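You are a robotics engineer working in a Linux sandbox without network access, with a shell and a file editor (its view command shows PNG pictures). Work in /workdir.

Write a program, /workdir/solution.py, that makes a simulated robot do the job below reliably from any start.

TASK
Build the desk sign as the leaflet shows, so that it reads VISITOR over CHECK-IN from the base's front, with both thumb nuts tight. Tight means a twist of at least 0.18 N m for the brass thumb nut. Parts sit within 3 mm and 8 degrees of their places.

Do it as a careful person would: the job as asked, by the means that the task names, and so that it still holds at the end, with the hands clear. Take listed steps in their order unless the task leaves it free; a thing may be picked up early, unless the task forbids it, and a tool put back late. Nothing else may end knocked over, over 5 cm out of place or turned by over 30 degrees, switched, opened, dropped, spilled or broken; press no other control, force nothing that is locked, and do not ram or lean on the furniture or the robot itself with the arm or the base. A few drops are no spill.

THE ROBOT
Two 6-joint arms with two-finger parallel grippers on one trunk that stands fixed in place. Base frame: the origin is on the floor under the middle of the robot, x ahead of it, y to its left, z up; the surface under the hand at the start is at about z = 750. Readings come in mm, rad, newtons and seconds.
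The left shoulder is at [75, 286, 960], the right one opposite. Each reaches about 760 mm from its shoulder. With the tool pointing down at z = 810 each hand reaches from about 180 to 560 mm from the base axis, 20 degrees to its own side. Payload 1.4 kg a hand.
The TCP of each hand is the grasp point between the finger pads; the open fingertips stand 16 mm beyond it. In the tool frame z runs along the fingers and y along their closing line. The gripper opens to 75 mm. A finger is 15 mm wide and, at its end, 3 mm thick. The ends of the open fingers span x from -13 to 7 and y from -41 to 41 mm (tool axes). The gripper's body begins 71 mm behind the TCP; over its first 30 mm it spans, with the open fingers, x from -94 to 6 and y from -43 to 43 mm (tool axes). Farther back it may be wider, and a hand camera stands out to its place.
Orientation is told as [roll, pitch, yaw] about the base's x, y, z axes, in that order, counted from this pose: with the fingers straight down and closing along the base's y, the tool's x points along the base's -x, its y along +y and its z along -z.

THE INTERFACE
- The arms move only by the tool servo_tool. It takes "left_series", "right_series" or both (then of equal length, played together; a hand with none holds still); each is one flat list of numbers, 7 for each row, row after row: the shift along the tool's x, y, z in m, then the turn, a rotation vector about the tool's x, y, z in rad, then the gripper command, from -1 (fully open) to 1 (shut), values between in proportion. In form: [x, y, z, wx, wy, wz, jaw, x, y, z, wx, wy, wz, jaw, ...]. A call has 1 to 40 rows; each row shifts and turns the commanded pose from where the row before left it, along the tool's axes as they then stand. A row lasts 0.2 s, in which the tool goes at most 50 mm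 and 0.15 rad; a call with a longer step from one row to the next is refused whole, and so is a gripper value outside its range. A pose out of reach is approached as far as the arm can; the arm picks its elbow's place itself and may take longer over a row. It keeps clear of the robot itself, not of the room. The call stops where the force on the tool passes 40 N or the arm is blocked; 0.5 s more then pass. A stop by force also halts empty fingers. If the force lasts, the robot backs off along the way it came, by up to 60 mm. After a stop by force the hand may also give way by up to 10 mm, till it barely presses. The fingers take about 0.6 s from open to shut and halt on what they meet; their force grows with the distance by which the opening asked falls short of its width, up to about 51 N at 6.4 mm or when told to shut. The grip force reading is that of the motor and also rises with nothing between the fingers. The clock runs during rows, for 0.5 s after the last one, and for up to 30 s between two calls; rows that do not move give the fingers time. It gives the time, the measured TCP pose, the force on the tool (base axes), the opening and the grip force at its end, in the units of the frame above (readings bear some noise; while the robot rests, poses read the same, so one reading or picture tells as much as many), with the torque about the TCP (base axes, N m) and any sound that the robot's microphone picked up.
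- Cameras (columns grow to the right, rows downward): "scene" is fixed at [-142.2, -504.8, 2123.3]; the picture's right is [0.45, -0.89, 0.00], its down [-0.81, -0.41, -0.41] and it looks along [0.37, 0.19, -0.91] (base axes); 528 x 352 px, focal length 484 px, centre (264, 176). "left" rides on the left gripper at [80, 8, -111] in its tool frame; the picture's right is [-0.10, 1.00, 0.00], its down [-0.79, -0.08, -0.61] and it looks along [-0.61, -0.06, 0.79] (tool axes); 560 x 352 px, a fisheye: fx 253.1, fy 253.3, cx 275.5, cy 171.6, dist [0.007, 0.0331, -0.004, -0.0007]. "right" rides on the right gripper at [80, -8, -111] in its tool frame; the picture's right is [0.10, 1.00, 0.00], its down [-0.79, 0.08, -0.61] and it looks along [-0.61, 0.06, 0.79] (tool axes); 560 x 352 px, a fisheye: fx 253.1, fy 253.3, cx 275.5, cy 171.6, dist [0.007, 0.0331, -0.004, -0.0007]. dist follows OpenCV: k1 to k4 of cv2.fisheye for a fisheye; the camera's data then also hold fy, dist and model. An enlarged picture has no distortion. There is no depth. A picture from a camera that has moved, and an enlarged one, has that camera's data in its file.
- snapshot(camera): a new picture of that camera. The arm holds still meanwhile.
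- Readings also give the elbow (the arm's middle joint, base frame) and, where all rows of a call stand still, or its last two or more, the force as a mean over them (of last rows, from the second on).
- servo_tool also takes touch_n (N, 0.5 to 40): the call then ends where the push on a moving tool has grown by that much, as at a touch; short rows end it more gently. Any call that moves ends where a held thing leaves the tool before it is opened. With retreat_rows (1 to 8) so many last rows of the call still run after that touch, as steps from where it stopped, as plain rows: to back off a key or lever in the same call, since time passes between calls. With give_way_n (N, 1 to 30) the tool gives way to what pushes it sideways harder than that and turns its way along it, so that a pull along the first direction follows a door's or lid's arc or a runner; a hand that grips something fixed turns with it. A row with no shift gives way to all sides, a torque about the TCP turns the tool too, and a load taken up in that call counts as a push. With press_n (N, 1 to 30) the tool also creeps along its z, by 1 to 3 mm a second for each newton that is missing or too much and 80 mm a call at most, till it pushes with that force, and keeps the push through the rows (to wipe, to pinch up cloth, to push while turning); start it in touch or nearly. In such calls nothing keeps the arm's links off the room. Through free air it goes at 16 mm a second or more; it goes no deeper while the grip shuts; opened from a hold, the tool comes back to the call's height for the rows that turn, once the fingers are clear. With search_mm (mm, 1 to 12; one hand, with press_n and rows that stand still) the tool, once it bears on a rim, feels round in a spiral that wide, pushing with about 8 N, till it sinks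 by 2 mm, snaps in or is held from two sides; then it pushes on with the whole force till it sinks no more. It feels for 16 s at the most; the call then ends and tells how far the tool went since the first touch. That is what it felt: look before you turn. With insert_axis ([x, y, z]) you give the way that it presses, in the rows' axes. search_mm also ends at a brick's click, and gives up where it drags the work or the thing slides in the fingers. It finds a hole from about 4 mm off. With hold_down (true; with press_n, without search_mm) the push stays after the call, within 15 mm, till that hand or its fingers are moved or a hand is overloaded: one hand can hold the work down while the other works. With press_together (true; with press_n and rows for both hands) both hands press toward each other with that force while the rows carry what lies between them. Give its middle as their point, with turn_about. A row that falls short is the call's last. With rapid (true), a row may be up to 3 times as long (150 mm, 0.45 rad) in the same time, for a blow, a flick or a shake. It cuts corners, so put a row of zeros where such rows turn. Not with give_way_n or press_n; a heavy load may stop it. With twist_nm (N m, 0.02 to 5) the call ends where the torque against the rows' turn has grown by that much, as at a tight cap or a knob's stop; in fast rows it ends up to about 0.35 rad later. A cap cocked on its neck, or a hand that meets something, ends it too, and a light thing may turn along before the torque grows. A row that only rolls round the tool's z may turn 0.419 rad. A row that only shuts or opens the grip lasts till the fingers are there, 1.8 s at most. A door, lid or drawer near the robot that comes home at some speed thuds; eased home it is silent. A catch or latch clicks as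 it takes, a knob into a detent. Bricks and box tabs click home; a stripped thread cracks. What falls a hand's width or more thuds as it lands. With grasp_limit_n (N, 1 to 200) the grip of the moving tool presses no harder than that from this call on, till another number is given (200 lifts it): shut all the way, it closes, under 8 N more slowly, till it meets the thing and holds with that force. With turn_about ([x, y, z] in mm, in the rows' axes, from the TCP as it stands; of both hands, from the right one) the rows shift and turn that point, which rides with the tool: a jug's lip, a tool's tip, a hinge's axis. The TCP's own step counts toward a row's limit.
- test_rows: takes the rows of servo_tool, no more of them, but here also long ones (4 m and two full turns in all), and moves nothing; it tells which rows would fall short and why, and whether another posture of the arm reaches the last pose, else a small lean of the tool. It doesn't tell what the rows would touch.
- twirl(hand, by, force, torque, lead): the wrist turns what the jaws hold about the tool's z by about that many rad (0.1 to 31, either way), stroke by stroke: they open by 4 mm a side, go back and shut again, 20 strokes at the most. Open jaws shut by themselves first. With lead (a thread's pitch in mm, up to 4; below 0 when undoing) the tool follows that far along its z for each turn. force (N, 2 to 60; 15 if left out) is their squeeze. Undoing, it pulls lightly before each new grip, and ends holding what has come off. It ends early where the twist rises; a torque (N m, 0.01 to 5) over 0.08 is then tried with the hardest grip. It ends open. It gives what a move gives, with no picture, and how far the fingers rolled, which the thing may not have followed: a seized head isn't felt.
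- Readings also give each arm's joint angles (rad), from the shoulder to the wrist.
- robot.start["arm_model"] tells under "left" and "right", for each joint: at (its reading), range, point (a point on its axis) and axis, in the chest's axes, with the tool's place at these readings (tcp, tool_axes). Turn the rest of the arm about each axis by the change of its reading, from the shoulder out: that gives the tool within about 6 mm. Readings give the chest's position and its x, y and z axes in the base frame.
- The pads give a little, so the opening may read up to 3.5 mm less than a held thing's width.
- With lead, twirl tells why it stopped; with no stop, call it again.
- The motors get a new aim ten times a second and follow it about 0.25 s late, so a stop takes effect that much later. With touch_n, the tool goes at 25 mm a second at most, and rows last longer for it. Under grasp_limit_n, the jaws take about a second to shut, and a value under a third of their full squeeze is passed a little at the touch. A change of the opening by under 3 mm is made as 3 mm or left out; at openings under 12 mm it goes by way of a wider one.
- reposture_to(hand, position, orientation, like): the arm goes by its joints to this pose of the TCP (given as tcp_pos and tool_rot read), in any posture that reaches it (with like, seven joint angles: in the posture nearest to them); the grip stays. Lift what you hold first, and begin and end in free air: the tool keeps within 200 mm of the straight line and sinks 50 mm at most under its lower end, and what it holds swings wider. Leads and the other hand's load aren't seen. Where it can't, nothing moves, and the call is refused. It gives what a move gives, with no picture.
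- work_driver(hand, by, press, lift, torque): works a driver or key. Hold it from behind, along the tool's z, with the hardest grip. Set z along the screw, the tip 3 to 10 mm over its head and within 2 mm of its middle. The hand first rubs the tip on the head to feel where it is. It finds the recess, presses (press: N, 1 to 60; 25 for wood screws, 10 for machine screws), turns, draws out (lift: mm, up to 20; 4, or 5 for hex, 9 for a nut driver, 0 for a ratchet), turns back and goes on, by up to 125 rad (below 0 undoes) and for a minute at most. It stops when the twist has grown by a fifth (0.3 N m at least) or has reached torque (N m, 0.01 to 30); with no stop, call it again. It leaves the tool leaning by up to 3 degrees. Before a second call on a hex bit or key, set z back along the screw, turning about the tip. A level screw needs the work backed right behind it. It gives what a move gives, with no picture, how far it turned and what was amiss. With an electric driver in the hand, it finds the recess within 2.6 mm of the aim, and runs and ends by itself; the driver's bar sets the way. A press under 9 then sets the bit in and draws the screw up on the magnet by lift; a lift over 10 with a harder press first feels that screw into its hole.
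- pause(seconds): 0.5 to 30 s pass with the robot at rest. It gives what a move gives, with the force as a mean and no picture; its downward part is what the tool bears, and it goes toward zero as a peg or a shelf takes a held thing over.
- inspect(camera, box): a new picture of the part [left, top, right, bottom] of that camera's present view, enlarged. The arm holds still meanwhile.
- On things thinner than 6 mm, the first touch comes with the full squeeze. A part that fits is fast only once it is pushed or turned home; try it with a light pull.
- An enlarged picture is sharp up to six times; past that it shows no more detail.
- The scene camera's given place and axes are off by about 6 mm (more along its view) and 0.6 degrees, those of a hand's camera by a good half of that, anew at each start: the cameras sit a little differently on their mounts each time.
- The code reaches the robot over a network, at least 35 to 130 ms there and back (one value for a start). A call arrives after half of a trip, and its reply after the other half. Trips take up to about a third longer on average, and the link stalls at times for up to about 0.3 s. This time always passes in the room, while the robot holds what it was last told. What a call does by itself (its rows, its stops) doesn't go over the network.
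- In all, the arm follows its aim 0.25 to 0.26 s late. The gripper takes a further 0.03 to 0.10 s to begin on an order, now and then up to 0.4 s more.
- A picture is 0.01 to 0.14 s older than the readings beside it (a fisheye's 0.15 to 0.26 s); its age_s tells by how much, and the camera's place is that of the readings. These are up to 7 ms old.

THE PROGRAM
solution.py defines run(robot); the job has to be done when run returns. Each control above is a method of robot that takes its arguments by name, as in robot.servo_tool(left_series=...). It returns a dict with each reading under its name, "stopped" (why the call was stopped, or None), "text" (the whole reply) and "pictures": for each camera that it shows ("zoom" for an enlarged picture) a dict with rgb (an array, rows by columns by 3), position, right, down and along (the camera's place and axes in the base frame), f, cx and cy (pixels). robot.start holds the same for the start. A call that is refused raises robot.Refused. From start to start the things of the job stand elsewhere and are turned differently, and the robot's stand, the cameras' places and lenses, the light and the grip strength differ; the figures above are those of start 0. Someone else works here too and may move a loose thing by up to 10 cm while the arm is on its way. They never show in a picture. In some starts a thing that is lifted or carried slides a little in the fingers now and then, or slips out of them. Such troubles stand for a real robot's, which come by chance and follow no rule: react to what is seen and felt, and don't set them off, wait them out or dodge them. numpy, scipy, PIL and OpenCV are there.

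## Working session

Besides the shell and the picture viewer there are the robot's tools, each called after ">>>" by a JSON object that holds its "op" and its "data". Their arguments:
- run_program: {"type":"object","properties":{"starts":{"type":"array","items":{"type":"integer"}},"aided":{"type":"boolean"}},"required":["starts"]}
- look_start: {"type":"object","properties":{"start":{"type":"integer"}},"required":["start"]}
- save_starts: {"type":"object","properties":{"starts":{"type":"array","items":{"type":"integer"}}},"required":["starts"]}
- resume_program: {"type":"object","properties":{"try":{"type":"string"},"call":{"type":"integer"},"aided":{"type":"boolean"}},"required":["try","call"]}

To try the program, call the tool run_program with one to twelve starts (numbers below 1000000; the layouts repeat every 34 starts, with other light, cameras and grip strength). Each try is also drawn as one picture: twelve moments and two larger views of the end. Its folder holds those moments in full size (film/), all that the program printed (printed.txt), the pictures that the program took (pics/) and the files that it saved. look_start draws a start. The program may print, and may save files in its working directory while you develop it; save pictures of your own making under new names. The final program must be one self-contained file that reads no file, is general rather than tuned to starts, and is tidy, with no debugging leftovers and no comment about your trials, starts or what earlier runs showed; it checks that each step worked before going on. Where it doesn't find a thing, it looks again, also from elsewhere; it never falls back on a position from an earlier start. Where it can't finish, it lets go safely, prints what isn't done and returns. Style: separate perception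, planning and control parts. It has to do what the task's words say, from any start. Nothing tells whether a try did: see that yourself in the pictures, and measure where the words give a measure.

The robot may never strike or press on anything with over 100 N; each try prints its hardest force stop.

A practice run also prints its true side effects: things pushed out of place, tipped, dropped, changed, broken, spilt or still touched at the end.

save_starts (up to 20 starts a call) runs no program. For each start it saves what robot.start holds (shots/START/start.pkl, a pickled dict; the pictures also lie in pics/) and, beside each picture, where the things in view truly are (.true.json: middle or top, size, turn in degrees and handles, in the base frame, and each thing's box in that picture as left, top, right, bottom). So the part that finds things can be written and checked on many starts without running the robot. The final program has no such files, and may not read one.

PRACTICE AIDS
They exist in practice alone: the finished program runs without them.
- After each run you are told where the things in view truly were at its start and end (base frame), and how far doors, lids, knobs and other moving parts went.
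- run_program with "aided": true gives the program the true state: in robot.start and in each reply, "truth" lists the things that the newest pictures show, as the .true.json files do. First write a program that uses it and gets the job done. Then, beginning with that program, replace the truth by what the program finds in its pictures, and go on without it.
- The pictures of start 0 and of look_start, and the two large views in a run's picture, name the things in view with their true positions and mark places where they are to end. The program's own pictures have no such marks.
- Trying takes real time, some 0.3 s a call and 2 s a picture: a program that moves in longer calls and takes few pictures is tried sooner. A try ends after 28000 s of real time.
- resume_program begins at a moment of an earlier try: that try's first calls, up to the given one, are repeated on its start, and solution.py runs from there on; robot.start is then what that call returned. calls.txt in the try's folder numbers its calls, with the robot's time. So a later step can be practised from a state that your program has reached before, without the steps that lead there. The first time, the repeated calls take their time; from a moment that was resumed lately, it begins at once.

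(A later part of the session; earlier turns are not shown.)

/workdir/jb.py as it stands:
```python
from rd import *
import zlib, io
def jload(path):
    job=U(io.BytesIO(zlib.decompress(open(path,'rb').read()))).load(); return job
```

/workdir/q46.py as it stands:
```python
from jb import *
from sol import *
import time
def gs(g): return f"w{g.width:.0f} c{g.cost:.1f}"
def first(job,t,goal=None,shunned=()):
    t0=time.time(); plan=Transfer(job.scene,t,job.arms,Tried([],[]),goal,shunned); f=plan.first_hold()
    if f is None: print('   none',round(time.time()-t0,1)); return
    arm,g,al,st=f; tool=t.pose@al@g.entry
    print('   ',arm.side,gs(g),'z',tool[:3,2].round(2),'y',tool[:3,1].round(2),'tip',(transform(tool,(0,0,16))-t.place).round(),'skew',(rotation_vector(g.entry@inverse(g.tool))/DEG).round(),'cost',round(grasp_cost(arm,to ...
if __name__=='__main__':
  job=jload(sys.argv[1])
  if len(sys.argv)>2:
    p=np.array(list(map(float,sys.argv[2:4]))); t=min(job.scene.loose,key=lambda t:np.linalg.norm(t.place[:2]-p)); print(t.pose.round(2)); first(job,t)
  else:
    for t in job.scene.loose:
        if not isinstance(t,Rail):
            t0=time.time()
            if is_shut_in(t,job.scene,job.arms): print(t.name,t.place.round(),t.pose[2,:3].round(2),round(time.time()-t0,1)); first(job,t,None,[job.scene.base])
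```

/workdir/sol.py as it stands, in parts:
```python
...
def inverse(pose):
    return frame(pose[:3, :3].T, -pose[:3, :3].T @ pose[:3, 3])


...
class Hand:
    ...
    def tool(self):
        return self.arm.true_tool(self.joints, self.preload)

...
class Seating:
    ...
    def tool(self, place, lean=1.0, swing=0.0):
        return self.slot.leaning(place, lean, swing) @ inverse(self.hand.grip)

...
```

>>> {"op": "run_program", "data": {"starts": [263,264,268,271,270,236,240,247,250,253,257,258]}}

```text
start 263: the program ran to its end; ended at 2205 s after 979 calls; force stops 0; side effects: none; picture: runs/046_start263/film.png
truly, at the start (base frame, mm): slotted rail middle [532.0, -174.0, 771.0], turned -94.0 degrees; top rail middle [470.0, -169.0, 769.0], turned -94.0 degrees; letter c tile middle [295.0, -82.0, 774.0], turned 90.0 degrees; letter h tile middle [399.0, -500.0, 779.0], turned -90.0 degrees; letter e tile middle [430.0, 218.0, 774.0], turned 129.0 degrees; letter c tile middle [267.0, -614.0, 774.0], turned -92.0 degrees; letter k tile middle [549.0, -374.0, 774.0], turned 37.0 degrees; dash tile middle [262.0, 190.0, 774.0], turned 173.0 degrees; letter i tile middle [399.0, 100.0, 779.0], turned -90.0 degrees; letter n tile middle [272.0, -312.0, 774.0], turned 113.0 degrees; letter v tile middle [250.0, -3.0, 774.0], turned -13.0 degrees; letter i tile middle [474.0, -552.0, 779.0], turned -90.0 degrees; letter s tile middle [474.0, 152.0, 779.0], turned -90.0 degrees; letter i tile middle [204.0, -443.0, 774.0], turned -156.0 degrees; letter t tile middle [362.0, 271.0, 774.0], turned 166.0 degrees; letter o tile middle [593.0, -492.0, 774.0], turned 70.0 degrees
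truly, at the end (base frame, mm): slotted rail middle [359.0, -199.0, 821.0], turned -90.0 degrees; top rail middle [360.0, -199.0, 875.0], turned -90.0 degrees; letter c tile middle [360.0, -80.0, 789.0], turned -90.0 degrees; letter h tile middle [359.0, -114.0, 789.0], turned -90.0 degrees; letter e tile middle [359.0, -149.0, 789.0], turned -90.0 degrees; letter c tile middle [359.0, -182.0, 789.0], turned -90.0 degrees; letter k tile middle [359.0, -217.0, 789.0], turned -89.0 degrees; dash tile middle [359.0, -250.0, 789.0], turned -90.0 degrees; letter i tile middle [359.0, -131.0, 845.0], turned -90.0 degrees; letter n tile middle [359.0, -318.0, 789.0], turned -89.0 degrees; letter v tile middle [359.0, -97.0, 845.0], turned -90.0 degrees; letter i tile middle [359.0, -199.0, 845.0], turned -90.0 degrees; letter s tile middle [359.0, -165.0, 845.0], turned -90.0 degrees; letter i tile middle [359.0, -284.0, 789.0], turned -91.0 degrees; letter t tile middle [359.0, -233.0, 845.0], turned -91.0 degrees; letter o tile middle [359.0, -267.0, 845.0], turned -91.0 degrees
trouble: None
t 2205 recoveries 0 due 0

start 264: the program ran to its end; ended at 2422 s after 1126 calls; force stops 0; side effects: none; picture: runs/046_start264/film.png
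truly, at the start (base frame, mm): slotted rail middle [516.0, -250.0, 771.0], turned -90.0 degrees; top rail middle [454.0, -250.0, 769.0], turned -90.0 degrees; letter c tile middle [223.0, 113.0, 774.0], turned 163.0 degrees; letter h tile middle [405.0, -541.0, 779.0], turned -86.0 degrees; letter e tile middle [614.0, 46.0, 774.0], turned 136.0 degrees; letter c tile middle [256.0, -189.0, 774.0], turned -150.0 degrees; letter k tile middle [521.0, -660.0, 774.0], turned 69.0 degrees; dash tile middle [409.0, 159.0, 774.0], turned 65.0 degrees; letter i tile middle [400.0, 50.0, 779.0], turned -90.0 degrees; letter n tile middle [257.0, -343.0, 774.0], turned 109.0 degrees; letter v tile middle [221.0, -243.0, 774.0], turned 65.0 degrees; letter i tile middle [483.0, -588.0, 779.0], turned -86.0 degrees; letter s tile middle [475.0, 102.0, 779.0], turned -90.0 degrees; letter i tile middle [373.0, -706.0, 774.0], turned -43.0 degrees; letter t tile middle [258.0, -52.0, 774.0], turned 45.0 degrees; letter o tile middle [608.0, -626.0, 774.0], turned -8.0 degrees
truly, at the end (base frame, mm): slotted rail middle [360.0, -249.0, 821.0], turned -90.0 degrees; top rail middle [360.0, -249.0, 875.0], turned -90.0 degrees; letter c tile middle [359.0, -232.0, 789.0], turned -91.0 degrees; letter h tile middle [360.0, -164.0, 789.0], turned -91.0 degrees; letter e tile middle [359.0, -198.0, 789.0], turned -90.0 degrees; letter c tile middle [360.0, -130.0, 789.0], turned -90.0 degrees; letter k tile middle [359.0, -266.0, 789.0], turned -90.0 degrees; dash tile middle [359.0, -300.0, 789.0], turned -90.0 degrees; letter i tile middle [359.0, -334.0, 789.0], turned -91.0 degrees; letter n tile middle [359.0, -368.0, 789.0], turned -89.0 degrees; letter v tile middle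 [360.0, -147.0, 845.0], turned -90.0 degrees; letter i tile middle [360.0, -181.0, 845.0], turned -90.0 degrees; letter s tile middle [360.0, -215.0, 845.0], turned -90.0 degrees; letter i tile middle [360.0, -249.0, 845.0], turned -90.0 degrees; letter t tile middle [360.0, -283.0, 845.0], turned -91.0 degrees; letter o tile middle [360.0, -317.0, 845.0], turned -90.0 degrees
trouble: None
t 2422 recoveries 2 due 0

start 268: the program ran to its end; ended at 2339 s after 1026 calls; force stops 0; side effects: none; picture: runs/046_start268/film.png
truly, at the start (base frame, mm): slotted rail middle [566.0, -200.0, 771.0], turned -90.0 degrees; top rail middle [504.0, -200.0, 769.0], turned -90.0 degrees; letter c tile middle [450.0, 152.0, 779.0], turned -90.0 degrees; letter h tile middle [458.0, -491.0, 779.0], turned -91.0 degrees; letter e tile middle [604.0, 137.0, 774.0], turned -19.0 degrees; letter c tile middle [309.0, -547.0, 774.0], turned 175.0 degrees; letter k tile middle [534.0, -441.0, 779.0], turned -91.0 degrees; dash tile middle [405.0, 195.0, 774.0], turned 6.0 degrees; letter i tile middle [450.0, 100.0, 779.0], turned -90.0 degrees; letter n tile middle [415.0, -647.0, 774.0], turned 88.0 degrees; letter v tile middle [311.0, -61.0, 774.0], turned 3.0 degrees; letter i tile middle [532.0, -545.0, 779.0], turned -91.0 degrees; letter s tile middle [525.0, 152.0, 779.0], turned -90.0 degrees; letter i tile middle [263.0, -225.0, 774.0], turned -106.0 degrees; letter t tile middle [322.0, 170.0, 774.0], turned -50.0 degrees; letter o tile middle [605.0, -565.0, 774.0], turned 5.0 degrees
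truly, at the end (base frame, mm): slotted rail middle [410.0, -199.0, 821.0], turned -90.0 degrees; top rail middle [409.0, -199.0, 875.0], turned -90.0 degrees; letter h tile middle [409.0, -114.0, 789.0], turned -89.0 degrees; letter e tile middle [409.0, -148.0, 789.0], turned -89.0 degrees; letter c tile middle [409.0, -182.0, 789.0], turned -91.0 degrees; letter k tile middle [409.0, -217.0, 789.0], turned -90.0 degrees; dash tile middle [409.0, -250.0, 789.0], turned -90.0 degrees; letter n tile middle [409.0, -319.0, 789.0], turned -90.0 degrees; letter i tile middle [409.0, -198.0, 845.0], turned -90.0 degrees; letter s tile middle [409.0, -165.0, 845.0], turned -91.0 degrees; letter i tile middle [409.0, -284.0, 789.0], turned -91.0 degrees; letter t tile middle [409.0, -233.0, 845.0], turned -90.0 degrees; letter o tile middle [409.0, -267.0, 845.0], turned -90.0 degrees; letter r tile middle [409.0, -301.0, 845.0], turned -90.0 degrees; brass thumb nut middle [410.0, -47.0, 888.0], turned 103.0 degrees; brass thumb nut middle [409.0, -351.0, 888.0], turned -23.0 degrees
trouble: None
t 2339 recoveries 2 due 0

start 271: the program ran to its end; ended at 2279 s after 987 calls; force stops 0; side effects: none; picture: runs/046_start271/film.png
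truly, at the start (base frame, mm): slotted rail middle [515.0, -250.0, 771.0], turned -93.0 degrees; top rail middle [453.0, -247.0, 769.0], turned -93.0 degrees; letter c tile middle [391.0, 87.0, 779.0], turned -86.0 degrees; letter h tile middle [399.0, -550.0, 779.0], turned -90.0 degrees; letter e tile middle [533.0, 86.0, 774.0], turned -9.0 degrees; letter c tile middle [192.0, -431.0, 774.0], turned -143.0 degrees; letter k tile middle [548.0, -618.0, 774.0], turned -84.0 degrees; dash tile middle [369.0, 176.0, 774.0], turned 86.0 degrees; letter i tile middle [395.0, 35.0, 779.0], turned -86.0 degrees; letter n tile middle [182.0, -617.0, 774.0], turned 86.0 degrees; letter v tile middle [215.0, 27.0, 774.0], turned -170.0 degrees; letter i tile middle [474.0, -602.0, 779.0], turned -90.0 degrees; letter s tile middle [466.0, 92.0, 779.0], turned -86.0 degrees; letter i tile middle [240.0, -439.0, 774.0], turned -26.0 degrees; letter t tile middle [398.0, -17.0, 779.0], turned -86.0 degrees; letter o tile middle [588.0, -581.0, 774.0], turned -45.0 degrees
truly, at the end (base frame, mm): slotted rail middle [360.0, -249.0, 821.0], turned -90.0 degrees; top rail middle [360.0, -249.0, 875.0], turned -90.0 degrees; letter c tile middle [359.0, -232.0, 789.0], turned -90.0 degrees; letter h tile middle [359.0, -164.0, 789.0], turned -90.0 degrees; letter e tile middle [359.0, -199.0, 789.0], turned -90.0 degrees; letter c tile middle [359.0, -130.0, 789.0], turned -91.0 degrees; letter k tile middle [359.0, -266.0, 789.0], turned -90.0 degrees; dash tile middle [359.0, -300.0, 789.0], turned -90.0 degrees; letter i tile middle [359.0, -181.0, 845.0], turned -90.0 degrees; letter n tile middle [359.0, -369.0, 789.0], turned -90.0 degrees; letter v tile middle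 [359.0, -147.0, 845.0], turned -90.0 degrees; letter i tile middle [360.0, -249.0, 845.0], turned -90.0 degrees; letter s tile middle [360.0, -215.0, 845.0], turned -90.0 degrees; letter i tile middle [359.0, -335.0, 789.0], turned -91.0 degrees; letter t tile middle [360.0, -283.0, 845.0], turned -90.0 degrees; letter o tile middle [359.0, -317.0, 845.0], turned -90.0 degrees
trouble: None
t 2279 recoveries 0 due 0

start 270: the program ran to its end; ended at 2606 s after 1147 calls; force stops 0; side effects: none; picture: runs/046_start270/film.png
truly, at the start (base frame, mm): slotted rail middle [566.0, -300.0, 771.0], turned -90.0 degrees; top rail middle [504.0, -300.0, 769.0], turned -90.0 degrees; letter c tile middle [291.0, 10.0, 774.0], turned -152.0 degrees; letter h tile middle [449.0, -600.0, 779.0], turned -90.0 degrees; letter e tile middle [635.0, -52.0, 774.0], turned 35.0 degrees; letter c tile middle [272.0, -377.0, 774.0], turned 142.0 degrees; letter k tile middle [577.0, -544.0, 774.0], turned 23.0 degrees; dash tile middle [313.0, -314.0, 774.0], turned 39.0 degrees; letter i tile middle [449.0, 0.0, 779.0], turned -90.0 degrees; letter n tile middle [323.0, -593.0, 774.0], turned -108.0 degrees; letter v tile middle [339.0, -98.0, 774.0], turned 117.0 degrees; letter i tile middle [524.0, -652.0, 779.0], turned -90.0 degrees; letter s tile middle [525.0, 52.0, 779.0], turned -90.0 degrees; letter i tile middle [248.0, -661.0, 774.0], turned 35.0 degrees; letter t tile middle [407.0, 110.0, 774.0], turned 89.0 degrees; letter o tile middle [690.0, -668.0, 774.0], turned -82.0 degrees
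truly, at the end (base frame, mm): slotted rail middle [409.0, -299.0, 821.0], turned 90.0 degrees; top rail middle [409.0, -300.0, 875.0], turned -90.0 degrees; letter c tile middle [409.0, -282.0, 789.0], turned -91.0 degrees; letter h tile middle [409.0, -214.0, 789.0], turned -90.0 degrees; letter e tile middle [409.0, -248.0, 789.0], turned -90.0 degrees; letter c tile middle [409.0, -180.0, 789.0], turned -91.0 degrees; letter k tile middle [409.0, -316.0, 789.0], turned -89.0 degrees; dash tile middle [409.0, -350.0, 789.0], turned -89.0 degrees; letter i tile middle [408.0, -384.0, 789.0], turned -91.0 degrees; letter n tile middle [409.0, -418.0, 789.0], turned -90.0 degrees; letter v tile middle [408.0, -196.0, 845.0], turned -90.0 degrees; letter i tile middle [408.0, -230.0, 845.0], turned -90.0 degrees; letter s tile middle [408.0, -264.0, 845.0], turned -90.0 degrees; letter i tile middle [408.0, -299.0, 845.0], turned -90.0 degrees; letter t tile middle [408.0, -332.0, 845.0], turned -90.0 degrees; letter o tile middle [408.0, -366.0, 845.0], turned -90.0 degrees
trouble: None
t 2606 recoveries 3 due 0

start 236: the program ran to its end; ended at 2952 s after 1295 calls; force stops 0; side effects: none; picture: runs/046_start236/film.png
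truly, at the start (base frame, mm): slotted rail middle [566.0, -300.0, 771.0], turned -90.0 degrees; top rail middle [504.0, -300.0, 769.0], turned -90.0 degrees; letter c tile middle [291.0, 10.0, 774.0], turned -152.0 degrees; letter h tile middle [449.0, -600.0, 779.0], turned -90.0 degrees; letter e tile middle [635.0, -52.0, 774.0], turned 35.0 degrees; letter c tile middle [272.0, -377.0, 774.0], turned 142.0 degrees; letter k tile middle [577.0, -544.0, 774.0], turned 23.0 degrees; dash tile middle [313.0, -314.0, 774.0], turned 39.0 degrees; letter i tile middle [449.0, 0.0, 779.0], turned -90.0 degrees; letter n tile middle [323.0, -593.0, 774.0], turned -108.0 degrees; letter v tile middle [339.0, -98.0, 774.0], turned 117.0 degrees; letter i tile middle [524.0, -652.0, 779.0], turned -90.0 degrees; letter s tile middle [525.0, 52.0, 779.0], turned -90.0 degrees; letter i tile middle [248.0, -661.0, 774.0], turned 35.0 degrees; letter t tile middle [407.0, 110.0, 774.0], turned 89.0 degrees; letter o tile middle [690.0, -668.0, 774.0], turned -82.0 degrees
truly, at the end (base frame, mm): slotted rail middle [409.0, -299.0, 821.0], turned 90.0 degrees; top rail middle [409.0, -300.0, 875.0], turned -90.0 degrees; letter c tile middle [409.0, -282.0, 789.0], turned -90.0 degrees; letter h tile middle [409.0, -214.0, 789.0], turned -90.0 degrees; letter e tile middle [408.0, -248.0, 789.0], turned -90.0 degrees; letter c tile middle [409.0, -180.0, 789.0], turned -90.0 degrees; letter k tile middle [409.0, -316.0, 789.0], turned -90.0 degrees; dash tile middle [409.0, -350.0, 789.0], turned -89.0 degrees; letter i tile middle [409.0, -384.0, 789.0], turned -89.0 degrees; letter n tile middle [409.0, -418.0, 789.0], turned -90.0 degrees; letter v tile middle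 [408.0, -196.0, 845.0], turned -90.0 degrees; letter i tile middle [408.0, -298.0, 845.0], turned -90.0 degrees; letter s tile middle [408.0, -264.0, 845.0], turned -90.0 degrees; letter i tile middle [408.0, -230.0, 845.0], turned -91.0 degrees; letter t tile middle [408.0, -332.0, 845.0], turned -90.0 degrees; letter o tile middle [408.0, -366.0, 845.0], turned -90.0 degrees
trouble: None
t 2952 recoveries 7 due 0

start 240: the program ran to its end; ended at 2446 s after 1071 calls; force stops 0; side effects: none; picture: runs/046_start240/film.png
truly, at the start (base frame, mm): slotted rail middle [515.0, -266.0, 771.0], turned -89.0 degrees; top rail middle [453.0, -267.0, 769.0], turned -89.0 degrees; letter c tile middle [420.0, 186.0, 774.0], turned -167.0 degrees; letter h tile middle [396.0, -547.0, 779.0], turned -96.0 degrees; letter e tile middle [610.0, 36.0, 774.0], turned 16.0 degrees; letter c tile middle [253.0, -541.0, 774.0], turned 59.0 degrees; letter k tile middle [589.0, -628.0, 774.0], turned -43.0 degrees; dash tile middle [198.0, 128.0, 774.0], turned 129.0 degrees; letter i tile middle [400.0, 50.0, 779.0], turned -90.0 degrees; letter n tile middle [264.0, -318.0, 774.0], turned -53.0 degrees; letter v tile middle [283.0, -113.0, 774.0], turned -158.0 degrees; letter i tile middle [465.0, -606.0, 779.0], turned -96.0 degrees; letter s tile middle [475.0, 102.0, 779.0], turned -90.0 degrees; letter i tile middle [346.0, -636.0, 774.0], turned 172.0 degrees; letter t tile middle [235.0, -79.0, 774.0], turned 67.0 degrees; letter o tile middle [539.0, -583.0, 774.0], turned 106.0 degrees
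truly, at the end (base frame, mm): slotted rail middle [360.0, -248.0, 821.0], turned -90.0 degrees; top rail middle [361.0, -248.0, 875.0], turned -90.0 degrees; letter c tile middle [360.0, -232.0, 789.0], turned -90.0 degrees; letter h tile middle [360.0, -164.0, 789.0], turned -89.0 degrees; letter e tile middle [360.0, -198.0, 789.0], turned -91.0 degrees; letter c tile middle [360.0, -130.0, 789.0], turned -90.0 degrees; letter k tile middle [360.0, -266.0, 789.0], turned -90.0 degrees; dash tile middle [360.0, -300.0, 789.0], turned -90.0 degrees; letter i tile middle [360.0, -334.0, 789.0], turned -90.0 degrees; letter n tile middle [360.0, -368.0, 789.0], turned -90.0 degrees; letter v tile middle [359.0, -146.0, 845.0], turned -90.0 degrees; letter i tile middle [359.0, -180.0, 845.0], turned -90.0 degrees; letter s tile middle [360.0, -214.0, 845.0], turned -90.0 degrees; letter i tile middle [359.0, -248.0, 845.0], turned -90.0 degrees; letter t tile middle [359.0, -282.0, 845.0], turned -90.0 degrees; letter o tile middle [359.0, -316.0, 845.0], turned -90.0 degrees
trouble: None
t 2446 recoveries 1 due 0

start 247: the program ran to its end; ended at 2478 s after 1117 calls; force stops 0; side effects: none; picture: runs/046_start247/film.png
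truly, at the start (base frame, mm): slotted rail middle [466.0, -200.0, 771.0], turned -90.0 degrees; top rail middle [404.0, -200.0, 769.0], turned -90.0 degrees; letter c tile middle [282.0, 274.0, 774.0], turned 21.0 degrees; letter h tile middle [335.0, -487.0, 779.0], turned -94.0 degrees; letter e tile middle [539.0, 38.0, 774.0], turned 34.0 degrees; letter c tile middle [187.0, -597.0, 774.0], turned 127.0 degrees; letter k tile middle [660.0, -476.0, 774.0], turned 49.0 degrees; dash tile middle [275.0, 152.0, 779.0], turned -90.0 degrees; letter i tile middle [350.0, 100.0, 779.0], turned -90.0 degrees; letter n tile middle [172.0, -495.0, 774.0], turned -53.0 degrees; letter v tile middle [191.0, 132.0, 774.0], turned 75.0 degrees; letter i tile middle [406.0, -545.0, 779.0], turned -94.0 degrees; letter s tile middle [425.0, 152.0, 779.0], turned -90.0 degrees; letter i tile middle [200.0, -326.0, 765.0], turned 18.0 degrees; letter t tile middle [350.0, 48.0, 779.0], turned -90.0 degrees; letter o tile middle [480.0, -598.0, 774.0], turned 88.0 degrees
truly, at the end (base frame, mm): slotted rail middle [310.0, -198.0, 821.0], turned -90.0 degrees; top rail middle [309.0, -198.0, 875.0], turned -90.0 degrees; letter c tile middle [309.0, -181.0, 789.0], turned -90.0 degrees; letter h tile middle [309.0, -113.0, 789.0], turned -90.0 degrees; letter e tile middle [309.0, -147.0, 789.0], turned -91.0 degrees; letter c tile middle [309.0, -79.0, 789.0], turned -90.0 degrees; letter k tile middle [309.0, -215.0, 789.0], turned -90.0 degrees; dash tile middle [309.0, -249.0, 789.0], turned -90.0 degrees; letter i tile middle [309.0, -283.0, 789.0], turned -91.0 degrees; letter n tile middle [309.0, -318.0, 789.0], turned -90.0 degrees; letter v tile middle [309.0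, -96.0, 845.0], turned -91.0 degrees; letter i tile middle [309.0, -130.0, 845.0], turned -90.0 degrees; letter s tile middle [309.0, -164.0, 845.0], turned -90.0 degrees; letter i tile middle [309.0, -198.0, 845.0], turned -90.0 degrees; letter t tile middle [310.0, -232.0, 845.0], turned -89.0 degrees; letter o tile middle [309.0, -266.0, 845.0], turned -89.0 degrees
trouble: None
t 2478 recoveries 0 due 0

start 250: the program ran to its end; ended at 2340 s after 1084 calls; force stops 0; side effects: none; picture: runs/046_start250/film.png
truly, at the start (base frame, mm): slotted rail middle [466.0, -185.0, 771.0], turned -89.0 degrees; top rail middle [404.0, -185.0, 769.0], turned -89.0 degrees; letter c tile middle [300.0, 1.0, 774.0], turned -154.0 degrees; letter h tile middle [349.0, -500.0, 779.0], turned -90.0 degrees; letter e tile middle [555.0, 165.0, 774.0], turned -61.0 degrees; letter c tile middle [304.0, -390.0, 765.0], turned 166.0 degrees; letter k tile middle [512.0, -452.0, 774.0], turned -115.0 degrees; dash tile middle [196.0, -182.0, 774.0], turned -77.0 degrees; letter i tile middle [331.0, 123.0, 779.0], turned -87.0 degrees; letter n tile middle [153.0, -471.0, 774.0], turned -104.0 degrees; letter v tile middle [198.0, -27.0, 774.0], turned -79.0 degrees; letter i tile middle [424.0, -552.0, 779.0], turned -90.0 degrees; letter s tile middle [403.0, 178.0, 779.0], turned -87.0 degrees; letter i tile middle [237.0, -668.0, 774.0], turned 89.0 degrees; letter t tile middle [245.0, -173.0, 774.0], turned -74.0 degrees; letter o tile middle [525.0, -556.0, 774.0], turned 87.0 degrees
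truly, at the end (base frame, mm): slotted rail middle [309.0, -198.0, 821.0], turned -90.0 degrees; top rail middle [310.0, -198.0, 875.0], turned -90.0 degrees; letter c tile middle [309.0, -182.0, 789.0], turned -90.0 degrees; letter h tile middle [309.0, -114.0, 789.0], turned -90.0 degrees; letter e tile middle [309.0, -148.0, 789.0], turned -90.0 degrees; letter c tile middle [309.0, -80.0, 789.0], turned -91.0 degrees; letter k tile middle [309.0, -216.0, 789.0], turned -89.0 degrees; dash tile middle [310.0, -250.0, 789.0], turned -90.0 degrees; letter i tile middle [309.0, -284.0, 789.0], turned -91.0 degrees; letter n tile middle [309.0, -318.0, 789.0], turned -89.0 degrees; letter v tile middle [309.0, -96.0, 845.0], turned -89.0 degrees; letter i tile middle [309.0, -130.0, 845.0], turned -90.0 degrees; letter s tile middle [309.0, -164.0, 845.0], turned -91.0 degrees; letter i tile middle [309.0, -198.0, 845.0], turned -91.0 degrees; letter t tile middle [309.0, -232.0, 845.0], turned -91.0 degrees; letter o tile middle [309.0, -266.0, 845.0], turned -89.0 degrees
trouble: None
t 2340 recoveries 1 due 0

start 253: the program ran to its end; ended at 814 s after 365 calls; force stops 0; side effects: sg a3 is still touched; picture: runs/046_start253/film.png
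truly, at the start (base frame, mm): slotted rail middle [466.0, -150.0, 771.0], turned -90.0 degrees; top rail middle [404.0, -150.0, 769.0], turned -90.0 degrees; letter c tile middle [350.0, 202.0, 779.0], turned -90.0 degrees; letter h tile middle [349.0, -450.0, 779.0], turned -90.0 degrees; letter e tile middle [544.0, 281.0, 774.0], turned 146.0 degrees; letter c tile middle [196.0, -354.0, 756.0], turned -116.0 degrees; letter k tile middle [410.0, -348.0, 774.0], turned 29.0 degrees; dash tile middle [308.0, 303.0, 774.0], turned -4.0 degrees; letter i tile middle [350.0, 150.0, 779.0], turned -90.0 degrees; letter n tile middle [349.0, -398.0, 779.0], turned -90.0 degrees; letter v tile middle [199.0, 57.0, 774.0], turned -25.0 degrees; letter i tile middle [424.0, -502.0, 779.0], turned -90.0 degrees; letter s tile middle [425.0, 202.0, 779.0], turned -90.0 degrees; letter i tile middle [280.0, -600.0, 774.0], turned -98.0 degrees; letter t tile middle [350.0, 98.0, 779.0], turned -90.0 degrees; letter o tile middle [485.0, -367.0, 774.0], turned -167.0 degrees
truly, at the end (base frame, mm): slotted rail middle [466.0, -150.0, 771.0], turned -90.0 degrees; top rail middle [404.0, -150.0, 769.0], turned -90.0 degrees; letter c tile middle [310.0, -31.0, 789.0], turned -91.0 degrees; letter h tile middle [309.0, -65.0, 789.0], turned -91.0 degrees; letter e tile middle [309.0, -99.0, 789.0], turned -91.0 degrees; letter c tile middle [209.0, -284.0, 756.0], turned -117.0 degrees; letter k tile middle [410.0, -348.0, 774.0], turned 29.0 degrees; dash tile middle [308.0, 303.0, 774.0], turned -4.0 degrees; letter i tile middle [350.0, 150.0, 779.0], turned -90.0 degrees; letter n tile middle [349.0, -398.0, 779.0], turned -90.0 degrees; letter v tile middle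 [199.0, 57.0, 774.0], turned -25.0 degrees; letter i tile middle [424.0, -502.0, 779.0], turned -90.0 degrees; letter s tile middle [425.0, 202.0, 779.0], turned -90.0 degrees; letter i tile middle [280.0, -600.0, 774.0], turned -98.0 degrees; letter t tile middle [350.0, 98.0, 779.0], turned -90.0 degrees; letter o tile middle [485.0, -367.0, 774.0], turned -167.0 degrees
t 814 recoveries 9 due 18 tile C in slot 4 of the lower row

start 257: the program ran to its end; ended at 2405 s after 1104 calls; force stops 0; side effects: none; picture: runs/046_start257/film.png
truly, at the start (base frame, mm): slotted rail middle [466.0, -150.0, 771.0], turned -90.0 degrees; top rail middle [404.0, -150.0, 769.0], turned -90.0 degrees; letter c tile middle [192.0, 124.0, 756.0], turned -99.0 degrees; letter h tile middle [329.0, -437.0, 779.0], turned -92.0 degrees; letter e tile middle [472.0, 86.0, 774.0], turned -146.0 degrees; letter c tile middle [229.0, -198.0, 774.0], turned 126.0 degrees; letter k tile middle [558.0, -459.0, 774.0], turned -125.0 degrees; dash tile middle [204.0, 81.0, 774.0], turned -155.0 degrees; letter i tile middle [350.0, 150.0, 779.0], turned -90.0 degrees; letter n tile middle [317.0, -600.0, 774.0], turned 163.0 degrees; letter v tile middle [294.0, 275.0, 774.0], turned -169.0 degrees; letter i tile middle [402.0, -491.0, 779.0], turned -92.0 degrees; letter s tile middle [425.0, 202.0, 779.0], turned -90.0 degrees; letter i tile middle [159.0, -489.0, 774.0], turned -104.0 degrees; letter t tile middle [251.0, 307.0, 774.0], turned 70.0 degrees; letter o tile middle [473.0, -349.0, 774.0], turned 153.0 degrees
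truly, at the end (base frame, mm): slotted rail middle [310.0, -149.0, 821.0], turned -90.0 degrees; top rail middle [310.0, -149.0, 875.0], turned -90.0 degrees; letter c tile middle [309.0, -132.0, 789.0], turned -91.0 degrees; letter h tile middle [310.0, -64.0, 789.0], turned -89.0 degrees; letter e tile middle [310.0, -98.0, 789.0], turned -91.0 degrees; letter c tile middle [310.0, -30.0, 789.0], turned -91.0 degrees; letter k tile middle [310.0, -166.0, 789.0], turned -90.0 degrees; dash tile middle [309.0, -200.0, 789.0], turned -91.0 degrees; letter i tile middle [309.0, -234.0, 789.0], turned -91.0 degrees; letter n tile middle [309.0, -268.0, 789.0], turned -89.0 degrees; letter v tile middle [310.0, -47.0, 845.0], turned -90.0 degrees; letter i tile middle [310.0, -81.0, 845.0], turned -90.0 degrees; letter s tile middle [309.0, -115.0, 845.0], turned -90.0 degrees; letter i tile middle [309.0, -149.0, 845.0], turned -91.0 degrees; letter t tile middle [309.0, -183.0, 845.0], turned -90.0 degrees; letter o tile middle [309.0, -217.0, 845.0], turned -91.0 degrees
trouble: None
t 2405 recoveries 1 due 0

start 258: the program ran to its end; ended at 2512 s after 1089 calls; force stops 0; side effects: none; picture: runs/046_start258/film.png
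truly, at the start (base frame, mm): slotted rail middle [516.0, -146.0, 771.0], turned -93.0 degrees; top rail middle [454.0, -143.0, 769.0], turned -93.0 degrees; letter c tile middle [405.0, 267.0, 774.0], turned 22.0 degrees; letter h tile middle [399.0, -450.0, 779.0], turned -90.0 degrees; letter e tile middle [618.0, 128.0, 774.0], turned -145.0 degrees; letter c tile middle [210.0, -446.0, 774.0], turned -178.0 degrees; letter k tile middle [550.0, -518.0, 774.0], turned -162.0 degrees; dash tile middle [237.0, 233.0, 774.0], turned 49.0 degrees; letter i tile middle [399.0, 150.0, 779.0], turned -90.0 degrees; letter n tile middle [243.0, -208.0, 774.0], turned 121.0 degrees; letter v tile middle [196.0, 1.0, 774.0], turned -49.0 degrees; letter i tile middle [474.0, -502.0, 779.0], turned -90.0 degrees; letter s tile middle [475.0, 202.0, 779.0], turned -90.0 degrees; letter i tile middle [414.0, -352.0, 774.0], turned -32.0 degrees; letter t tile middle [209.0, -119.0, 774.0], turned 46.0 degrees; letter o tile middle [512.0, -341.0, 774.0], turned 174.0 degrees
truly, at the end (base frame, mm): slotted rail middle [358.0, -149.0, 821.0], turned -90.0 degrees; top rail middle [359.0, -149.0, 875.0], turned -90.0 degrees; letter c tile middle [359.0, -132.0, 789.0], turned -90.0 degrees; letter h tile middle [358.0, -64.0, 789.0], turned -90.0 degrees; letter e tile middle [359.0, -98.0, 789.0], turned -91.0 degrees; letter c tile middle [359.0, -30.0, 789.0], turned -91.0 degrees; letter k tile middle [358.0, -166.0, 789.0], turned -91.0 degrees; dash tile middle [358.0, -200.0, 789.0], turned -90.0 degrees; letter i tile middle [358.0, -80.0, 845.0], turned -91.0 degrees; letter n tile middle [358.0, -268.0, 789.0], turned -89.0 degrees; letter v tile middle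 [358.0, -46.0, 845.0], turned -90.0 degrees; letter i tile middle [358.0, -148.0, 845.0], turned -90.0 degrees; letter s tile middle [358.0, -114.0, 845.0], turned -90.0 degrees; letter i tile middle [358.0, -234.0, 789.0], turned -91.0 degrees; letter t tile middle [358.0, -182.0, 845.0], turned -90.0 degrees; letter o tile middle [358.0, -216.0, 845.0], turned -91.0 degrees
trouble: None
t 2512 recoveries 2 due 0
```

```bash
cd /workdir; sed -n '/STEP put_tile CHECK-IN 3/,$p' runs/046_start253/log.txt | cut -c1-210 | grep -v " now \[" | head -90
```

```text
  436.5 #213 STEP put_tile CHECK-IN 3
  441.5 #215   read Tile@[ 208 -286  756] ('C', True)
  441.5 #215  pick right TileC@[ 208 -286  756] [ 208.1 -286.2  756. ] z[-1.  0. -0.] yaw-26 w51 z[ 0.98 -0.15 -0.08] tip[ 0. -0. -0.] c12.1
  455.0 #217   confirm TileC@[ 209 -287  756] fit 0.96 [ 0.  -0.   0.   0.6 -0.7  0.1] OK 1
  461.0 #220 TROUBLE a tile is not between the fingers None < take pick handle advance fetch put_tile
  461.0 #220 STEP recover
  467.3 #224  search Tile [ 208.47 -286.43  756.07]
  487.0 #232 STEP put_tile CHECK-IN 3
  490.9 #234   read Tile@[ 209 -286  756] ('C', True)
  490.9 #234  pick right TileC@[ 209 -286  756] [ 208.5 -286.3  756. ] z[-1.  0.  0.] yaw-26 w51 z[ 0.98 -0.15 -0.08] tip[ 0. -0. -0.] c12.1
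  504.9 #236   confirm TileC@[ 208 -285  756] fit 0.93 [ 0.  -0.   0.2 -0.4  1.  -0.1] OK 1
  520.0 #244    trim 2.2 (1.2,)
  521.7 #245 TROUBLE a tile is not between the fingers None < take pick handle advance fetch put_tile
  521.7 #245 STEP recover
  528.0 #249  search Tile [ 209.1  -286.68  755.92]
  547.7 #257 STEP put_tile CHECK-IN 3
  551.4 #259   read Tile@[ 211 -286  756] ('C', True)
  551.4 #259  pick right TileC@[ 211 -286  756] [ 210.6 -286.3  756. ] z[-1.  0.  0.] yaw-26 w51 z[ 0.98 -0.15 -0.08] tip[ 0. -0. -0.] c12.1
  566.0 #261   confirm TileC@[ 210 -286  756] fit 0.94 [ 0.  -0.   0.  -0.5  0.   0.1] OK 1
  572.0 #264 TROUBLE a tile is not between the fingers None < take pick handle advance fetch put_tile
  572.0 #264 STEP recover
  578.3 #268  search Tile [ 210.17 -286.31  756.14]
  597.9 #276 STEP put_tile CHECK-IN 3
  601.5 #278   read Tile@[ 210 -286  756] ('C', True)
  601.5 #278  pick right TileC@[ 210 -286  756] [ 210.4 -285.8  756. ] z[-1. -0.  0.] yaw-26 w51 z[ 0.98 -0.15 -0.08] tip[ 0. -0. -0.] c12.1
  614.9 #280   confirm TileC@[ 209 -285  756] fit 0.92 [ 0.  -0.   0.4 -1.1  0.7  0.1] OK 1
  621.0 #283 TROUBLE a tile is not between the fingers None < take pick handle advance fetch put_tile
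  621.0 #283 STEP recover
  627.3 #287  search Tile [ 209.45 -285.36  756.1 ]
  647.1 #295 STEP put_tile CHECK-IN 3
  650.9 #297   read Tile@[ 209 -285  756] ('C', True)
  650.9 #297  pick right TileC@[ 209 -285  756] [ 209.3 -285.4  756. ] z[-1.  0.  0.] yaw-27 w51 z[ 0.98 -0.15 -0.08] tip[ 0. -0. -0.] c12.1
  663.8 #299   confirm TileC@[ 209 -285  756] fit 0.96 [ 0.  -0.  -0.1 -0.4  0.2  0.1] OK 1
  676.6 #306 TROUBLE a tile is not between the fingers None < take pick handle advance fetch put_tile
  676.6 #306 STEP recover
  682.9 #310  search Tile [ 208.81 -285.    756.12]
  701.7 #318 STEP put_tile CHECK-IN 3
  705.8 #320   read Tile@[ 209 -285  756] ('C', True)
  705.8 #320  pick right TileC@[ 209 -285  756] [ 208.6 -285.2  756. ] z[-1.  0.  0.] yaw-27 w51 z[ 0.98 -0.15 -0.08] tip[ 0. -0. -0.] c12.1
  718.8 #322   confirm TileC@[ 208 -285  756] fit 0.94 [ 0.  -0.  -0.3 -0.1 -0.3  0.2] OK 1
  724.1 #325 TROUBLE a tile is not between the fingers None < take pick handle advance fetch put_tile
  724.1 #325 STEP recover
  730.4 #329  search Tile [ 208.25 -285.11  756.15]
  748.7 #337 STEP put_tile CHECK-IN 3
  752.4 #339   read Tile@[ 208 -285  756] ('C', True)
  752.4 #339  pick right TileC@[ 208 -285  756] [ 208.  -285.1  756. ] z[-1.  0.  0.] yaw-27 w51 z[ 0.98 -0.15 -0.08] tip[ 0. -0. -0.] c12.1
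  762.4 #341   confirm TileC@[ 208 -285  756] fit 0.93 [ 0.  -0.  -0.2 -0.1  0.4 -0. ] OK 1
  769.8 #345 TROUBLE a tile is not between the fingers None < take pick handle advance fetch put_tile
  769.8 #345 STEP recover
  776.0 #349  search Tile [ 208.04 -284.82  755.97]
  794.3 #357 STEP put_tile CHECK-IN 3
  797.5 #359   read Tile@[ 208 -285  756] ('C', True)
  797.5 #359  pick right TileC@[ 208 -285  756] [ 208.1 -284.9  756. ] z[-1.  0.  0.] yaw-26 w51 z[ 0.98 -0.15 -0.08] tip[ 0. -0. -0.] c12.1
  806.9 #361   confirm TileC@[ 208 -284  756] fit 0.94 [ 0.  -0.  -0.1 -0.2  0.5  0.1] OK 1
  814.3 #365 TROUBLE a tile is not between the fingers None < take pick handle advance fetch put_tile
```

```bash
cd /workdir && for s in 264 268 270 236 240 250 257 258; do echo "== $s"; grep "TROUBLE\|DRAG\|ERROR\|REPLY" runs/046_start$s/log.txt | cut -c1-190; done; grep -c " survey" runs/046_*/log.txt
```

```text
== 264
 1064.2 #533 TROUBLE the tile has turned in the fingers None < choose_side run put_tile work run <module>
 1095.4 #549 TROUBLE a tile is not where it was None < approach pick handle advance fetch put_tile
== 268
  980.4 #493 TROUBLE the tile has turned in the fingers None < choose_side run put_tile work run <module>
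 1849.7 #862 TROUBLE a thumb nut is not between the fingers None < take pick handle advance fetch start_nut
== 270
 1111.0 #546 TROUBLE the tile has turned in the fingers None < choose_side run put_tile work run <module>
 1362.5 #657 TROUBLE the fingers don't get at a tile None < approach pick handle advance fetch put_tile
 1446.0 #686 TROUBLE a pose is out of reach None < posture_for line approach pick handle advance fetch
== 236
  866.4 #436 TROUBLE the sign is not seen where it should be Base@[ 408 -300  750] < expected as_seen measure touch_down run put_tile
 1248.7 #629 TROUBLE the tile has turned in the fingers None < choose_side run put_tile work run <module>
 1619.7 #803 TROUBLE the fingers don't get at a tile None < approach pick handle advance fetch put_tile
 1679.5 #819 TROUBLE a tile is not where it was None < approach pick handle advance fetch put_tile
 1720.3 #833 TROUBLE a pose is out of reach None < posture_for line approach pick handle advance fetch
 1771.9 #849 TROUBLE a tile is not where it was None < approach pick handle advance fetch put_tile
 1822.7 #866 TROUBLE a pose is out of reach None < posture_for line approach pick handle advance fetch
== 240
 1156.2 #543 TROUBLE the tile doesn't go into its slot None < run put_tile work run <module> _run_code
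== 250
 1063.4 #533 TROUBLE the tile has turned in the fingers None < choose_side run put_tile work run <module>
== 257
  219.0 #95 TROUBLE a tile is not between the fingers None < take pick handle advance fetch put_tile
== 258
  146.9 #64   REPLY t: 146.9 | left_tcp_pos: [202.2, 525.2, 985.5] | left_tool_rot: [-0.011, -0.019, 0.967] | left_wrist_force: [-0.6, 0.1, 0.0] | left_mean force: [-0.56, -0.91, -0.22] | le
  146.9 #64 TROUBLE the right arm stopped: stopped in row 6 (right hand): the held thing left the tool; the commanded pose is now the measured one None < send follow line lift pick handle cl
 1966.1 #886   REPLY t: 1966.1 | left_tcp_pos: [198.3, 521.1, 991.8] | left_tool_rot: [0.005, -0.016, 0.974] | left_wrist_force: [-0.4, -0.4, 0.0] | left_mean force: [-0.1, 0.12, -0.37] | le
 1966.1 #886 TROUBLE the right arm stopped: stopped in row 14 (right hand): the held thing left the tool; the commanded pose is now the measured one None < send follow push turn run_down run
 2096.4 #939 TROUBLE the nut has turned in the fingers None < yaws start_nut work run <module> _run_code
runs/046_start236/log.txt:3
runs/046_start240/log.txt:1
runs/046_start247/log.txt:1
runs/046_start250/log.txt:1
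runs/046_start253/log.txt:1
runs/046_start257/log.txt:1
runs/046_start258/log.txt:1
runs/046_start263/log.txt:1
runs/046_start264/log.txt:1
runs/046_start268/log.txt:1
runs/046_start270/log.txt:1
runs/046_start271/log.txt:1
```

```bash
cd /workdir && sed -n '218,222p;243,246p' runs/046_start253/calls.txt | cut -c1-250; ls runs/046_start253 | head -50 | tr '\n' ' '; echo; sed -n '/STEP put_tile VISITOR 5/,/STEP put_tile VISITOR 6/p' runs/046_start236/log.txt | grep -v " now \[" | cut -c1-200 | head -52; sed -n '/STEP put_tile VISITOR 5/,/STEP put_tile VISITOR 6/p' runs/046_start270/log.txt | grep -v " now \[" | cut -c1-200 | head -28
```

```text
218 457.5 s servo_tool
219 459.3 s servo_tool
220 461.0 s servo_tool
221 461.8 s servo_tool
222 462.9 s servo_tool
243 518.2 s servo_tool
244 520.0 s servo_tool
245 521.7 s servo_tool
246 522.5 s servo_tool
calls.txt d0151_hand.jpg d0153_hand.jpg d0157_hand.jpg film film.png job0046.pkl job0080.pkl job0092.pkl job0127.pkl job0166.pkl job0213.pkl job0220.pkl job0232.pkl job0245.pkl job0257.pkl job0264.pkl job0276.pkl job0283.pkl job0295.pkl job0306.pkl job0318.pkl job0325.pkl job0337.pkl job0345.pkl job0357.pkl k0074_confirm.pkl k0092_update.pkl k0095_confirm.pkl k0101_hand.pkl k0103_hand.pkl k0108_hand.pkl k0113_hand.pkl k0115_hand.pkl k0119_hand.pkl k0129_confirm.pkl k0135_hand.pkl k0137_hand.pkl k0145_confirm.pkl k0151_hand.pkl k0153_hand.pkl k0157_hand.pkl k0171_confirm.pkl k0177_hand.pkl k0180_hand.pkl k0191_confirm.pkl k0199_hand.pkl k0201_hand.pkl k0205_hand.pkl k0217_confirm.pkl 
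 1560.3 #781 STEP put_tile VISITOR 5
 1565.8 #783   read Tile@[ 704 -674  760] (None, False)
 1569.1 #785   read Tile@[ 704 -674  760] (None, False)
 1572.0 #787   read Tile@[ 704 -674  760] (None, True)
 1575.3 #789   study Tile@[ 689 -668  774] [ 704.5 -674.2  760. ] z[-0.  1. -0.] yaw44 -> [ 688.9 -667.6  774. ] z[0. 0. 1.] yaw8 fit 0.89
 1578.3 #791   read Tile@[ 689 -668  774] ('O', False)
 1578.3 #791  pick right TileO@[ 689 -668  774] [ 688.9 -667.6  774. ] z[0. 0. 1.] yaw8 w12 z[ 0.   -0.87 -0.49] tip[ 0. -1. 16.] c10.6 SKEW
 1601.6 #793    trim 5.2 (5.0, 2)
 1601.6 #794   confirm TileO@[ 690 -664  774] fit 0.76 [-0.  -0.   2.4  0.8  3.9 -0.4] OK 1
 1607.7 #797    trim 5.7 (3.0, 2)
 1619.7 #803    trim 7.6 (1.2,)
 1619.7 #803 TROUBLE the fingers don't get at a tile None < approach pick handle advance fetch put_tile
 1619.7 #803 STEP recover
 1626.3 #806  search Tile [ 689.68 -663.69  773.57]
 1639.4 #810 STEP put_tile VISITOR 5
 1642.7 #812   read Tile@[ 697 -669  774] ('O', False)
 1642.7 #812  pick right TileO@[ 697 -669  774] [ 696.8 -669.   774. ] z[0. 0. 1.] yaw29 w12 z[ 0.   -0.88 -0.47] tip[ 0.  7. 15.] c10.7 SKEW
 1666.5 #815   confirm TileO@[ 697 -669  774] fit 0.72 [0. 0. 0. 0. 0. 0.] NOT THERE 1
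 1679.5 #819   confirm TileO@[ 697 -669  774] fit 0.61 [0. 0. 0. 0. 0. 0.] NOT THERE 2
 1679.5 #819 TROUBLE a tile is not where it was None < approach pick handle advance fetch put_tile
 1679.5 #819 STEP recover
 1684.9 #822  search Tile [ 696.78 -669.02  774.  ]
 1695.0 #826 STEP put_tile VISITOR 5
 1699.6 #828   read Tile@[ 690 -670  774] ('O', False)
 1699.6 #828  pick right TileO@[ 690 -670  774] [ 690.4 -670.1  774.1] z[-0.   -0.01  1.  ] yaw8 w12 z[ 0.   -0.84 -0.55] tip[ 0.  3. 19.] c12.9 SKEW
 1715.5 #830    trim 6.1 (5.0, 2)
 1715.5 #831   confirm TileO@[ 695 -672  774] fit 0.83 [ 0.  -0.  -0.5  4.4 -2.1 -0.6] OK 1
 1720.3 #833 TROUBLE a pose is out of reach None < posture_for line approach pick handle advance fetch
 1720.3 #833 STEP recover
 1726.7 #836  search Tile [ 694.76 -672.2   773.52]
 1738.8 #840 STEP put_tile VISITOR 5
 1742.0 #842   read Tile@[ 696 -670  774] ('O', False)
 1742.0 #842  pick right TileO@[ 696 -670  774] [ 695.6 -670.1  774. ] z[0. 0. 1.] yaw27 w12 z[ 0.   -0.86 -0.51] tip[ 0.  4. 17.] c8.3 SKEW
 1759.8 #845   confirm TileO@[ 696 -670  774] fit 0.82 [0. 0. 0. 0. 0. 0.] NOT THERE 1
 1771.9 #849   confirm TileO@[ 696 -670  774] fit 0.70 [0. 0. 0. 0. 0. 0.] NOT THERE 2
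 1771.9 #849 TROUBLE a tile is not where it was None < approach pick handle advance fetch put_tile
 1771.9 #849 STEP recover
 1777.3 #852  search Tile [ 695.63 -670.11  774.  ]
 1787.3 #856 STEP put_tile VISITOR 5
 1792.2 #858   read Tile@[ 696 -670  774] (None, False)
 1795.0 #860   read Tile@[ 696 -670  774] (None, False)
 1800.4 #862   read Tile@[ 696 -670  774] ('O', False)
 1800.4 #862  pick right TileO@[ 696 -670  774] [ 696.5 -669.7  774. ] z[0. 0. 1.] yaw28 w12 z[ 0.   -0.88 -0.48] tip[ 0.  5. 17.] c6.2 SKEW
 1817.5 #864   confirm TileO@[ 695 -670  774] fit 0.69 [  0.    0.  -10.8  -1.9  -0.7  -0.4] OK 1
 1822.7 #866 TROUBLE a pose is out of reach None < posture_for line approach pick handle advance fetch
 1822.7 #866 STEP recover
 1828.5 #869  search Tile [ 694.6  -670.46  773.59]
 1841.0 #873 STEP put_tile VISITOR 5
 1844.3 #875   read Tile@[ 690 -668  774] ('O', False)
 1844.3 #875  pick right TileO@[ 690 -668  774] [ 690.1 -668.5  774.1] z[0.01 0.01 1.  ] yaw11 w12 z[ 0.   -0.87 -0.49] tip[ 0.  2. 21.] c13.5 SKEW
 1867.1 #878   confirm TileO@[ 695 -668  773] fit 0.78 [-0.   0.  -2.1  4.4  0.8 -0.7] OK 1
 1885.0 #887    trim 3.7 (1.2,)
 1322.8 #645 STEP put_tile VISITOR 5
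 1322.8 #645  pick right TileO@[ 688 -667  774] [ 687.5 -667.4  774. ] z[-0. -0.  1.] yaw8 w12 z[ 0.   -0.87 -0.49] tip[ 0. -1. 16.] c10.6 SKEW
 1343.7 #647    trim 5.4 (5.0, 2)
 1343.7 #648   confirm TileO@[ 693 -668  773] fit 0.82 [ 0.  -0.   0.1  5.4 -0.7 -0.6] OK 1
 1362.5 #657    trim 7.9 (1.2,)
 1362.5 #657 TROUBLE the fingers don't get at a tile None < approach pick handle advance fetch put_tile
 1362.5 #657 STEP recover
 1369.1 #660  search Tile [ 692.9  -668.05  773.43]
 1382.2 #664 STEP put_tile VISITOR 5
 1385.7 #666   read Tile@[ 689 -669  777] ('O', False)
 1385.7 #666  pick right TileO@[ 689 -669  777] [ 688.9 -668.8  776.6] z[ 0. -0.  1.] yaw9 w12 z[ 0.   -0.82 -0.58] tip[0. 8. 6.] c8.9 SKEW
 1410.2 #669   confirm TileO@[ 690 -666  776] fit 0.87 [-0.  -0.   0.   0.7  3.2 -0.7] OK 1
 1420.0 #675   in hand fit 0.73 (tool axes) [-0.  -2.3 -0.  -2.5 -0.9  7.6]
 1420.0 #675   held gap 10.7
 1427.8 #678   in hand fit 0.85 (tool axes) [ 0.  -3.1 -0.  -2.8 -0.5  8.3]
 1438.7 #684  set down TileO@[ 268 -644  774] [ 268. -644.  774.] z[0. 0. 1.] yaw90
 1438.7 #684  pick right TileO@[ 268 -644  774] [ 268. -644.  774.] z[0. 0. 1.] yaw90 w12 z[ 0. -0. -1.] tip[ 0. -7.  7.] c0.7
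 1446.0 #686   confirm TileO@[ 270 -643  774] fit 0.89 [-0.  -0.  -4.6  1.9  1.   0.1] OK 1
 1446.0 #686 TROUBLE a pose is out of reach None < posture_for line approach pick handle advance fetch
 1446.0 #686 STEP recover
 1451.3 #689  search Tile [ 269.94 -643.    774.11]
 1466.0 #697 STEP put_tile VISITOR 5
 1469.7 #699   read Tile@[ 269 -644  774] ('O', False)
 1469.7 #699  pick right TileO@[ 269 -644  774] [ 269.1 -644.1  774. ] z[-0. -0.  1.] yaw84 w12 z[ 0. -0. -1.] tip[0. 0. 0.] c0.0
 1474.7 #701   confirm TileO@[ 269 -642  774] fit 0.92 [-0.   0.  -0.2  0.1  2.1  0.2] OK 1
 1481.7 #706   in hand fit 0.85 (tool axes) [ 0.   0.5  0.  -2.   1.   2. ]
 1481.7 #706   held gap 12.2
 1484.8 #708   in hand fit 0.84 (tool axes) [ 0.   0.5  0.  -2.   1.   1.9]
```

```bash
cd /workdir && cat > q63.py <<'EOF'
from q46 import *
for n in (220,245,264,283,306,325,345):
    job=jload(f'runs/046_start253/job{n:04d}.pkl'); h=job.hands['right']; t=h.held
    off=inverse(h.tool)@t.pose
    print(n,'gap',h.gap,'width',round(h.width,2),'force',h.reading['right_grasp_force'],'tile in tool',off[:3,3].round(1),'closing in tile',off[1,:3].round(3), 'tool z',h.tool[:3,2].round(2),'x',h.tool[:3,0].round(2))
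EOF
python q63.py; grep -h "pick.* w[345][0-9] " -A6 runs/04[2346]*/log.txt | grep "pick\|held gap" | awk '/pick/{match($0,/ w[0-9]+ /); w=substr($0,RSTART+2,RLENGTH-3)} /held gap/{if(w!=""){print w,$NF; w=""}}' | sort -n | awk '{a[$1]=a[$1]" "$2} END{for(k in a)print k":"a[k]}' | sort -n | cut -c1-400
```

```text
220 gap 53.8 width 50.83 force 53.4 tile in tool [-0.6 -0.5 15.5] closing in tile [-0.    0.47 -0.89] tool z [-0.14 -0.1  -0.98] x [-0.79 -0.58  0.18]
245 gap 53.8 width 50.83 force 52.9 tile in tool [ 3.1  1.7 17.2] closing in tile [ 0.    0.46 -0.89] tool z [-0.13 -0.1  -0.99] x [-0.79 -0.59  0.17]
264 gap 53.8 width 50.83 force 52.9 tile in tool [-1.   0.1 15.2] closing in tile [-0.    0.47 -0.88] tool z [-0.14 -0.1  -0.98] x [-0.8  -0.58  0.18]
283 gap 53.8 width 50.83 force 53.2 tile in tool [-0.9  0.3 15.7] closing in tile [ 0.01  0.48 -0.88] tool z [-0.14 -0.11 -0.98] x [-0.8  -0.57  0.17]
306 gap 53.8 width 50.83 force 53.7 tile in tool [-0.7 -0.2 15.3] closing in tile [-0.    0.47 -0.89] tool z [-0.14 -0.1  -0.98] x [-0.8  -0.57  0.18]
325 gap 53.8 width 50.83 force 53.0 tile in tool [ 0.1 -0.4 15.7] closing in tile [-0.    0.47 -0.88] tool z [-0.14 -0.1  -0.98] x [-0.8  -0.57  0.17]
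345 gap 53.8 width 50.83 force 53.6 tile in tool [-0.6  0.2 15.3] closing in tile [-0.    0.47 -0.89] tool z [-0.14 -0.1  -0.98] x [-0.8  -0.57  0.17]
30: 28.6 28.7 28.7 28.8 28.8 28.8 28.8 28.8 28.8 28.8 28.8 28.8 28.8 28.8 28.8 28.9 28.9 28.9 28.9 28.9 28.9 28.9 28.9 28.9 28.9 28.9 28.9 28.9 28.9 28.9 28.9 28.9 28.9 28.9 28.9 28.9 28.9 28.9 28.9 28.9 28.9 28.9 29.0 29.0 29.0 29.0 29.0 29.0 29.0 29.0 29.0 29.0 29.0 29.1 29.1 29.1 29.1 29.1 29.1 29.1 29.1 29.1 29.1 29.1 29.1 29.1 29.1 29.1 29.1 29.1 29.1 29.1 29.1 29.1 29.1 29.1 29.1 29.2 29.2 2
48: 46.8 46.8 46.9
```

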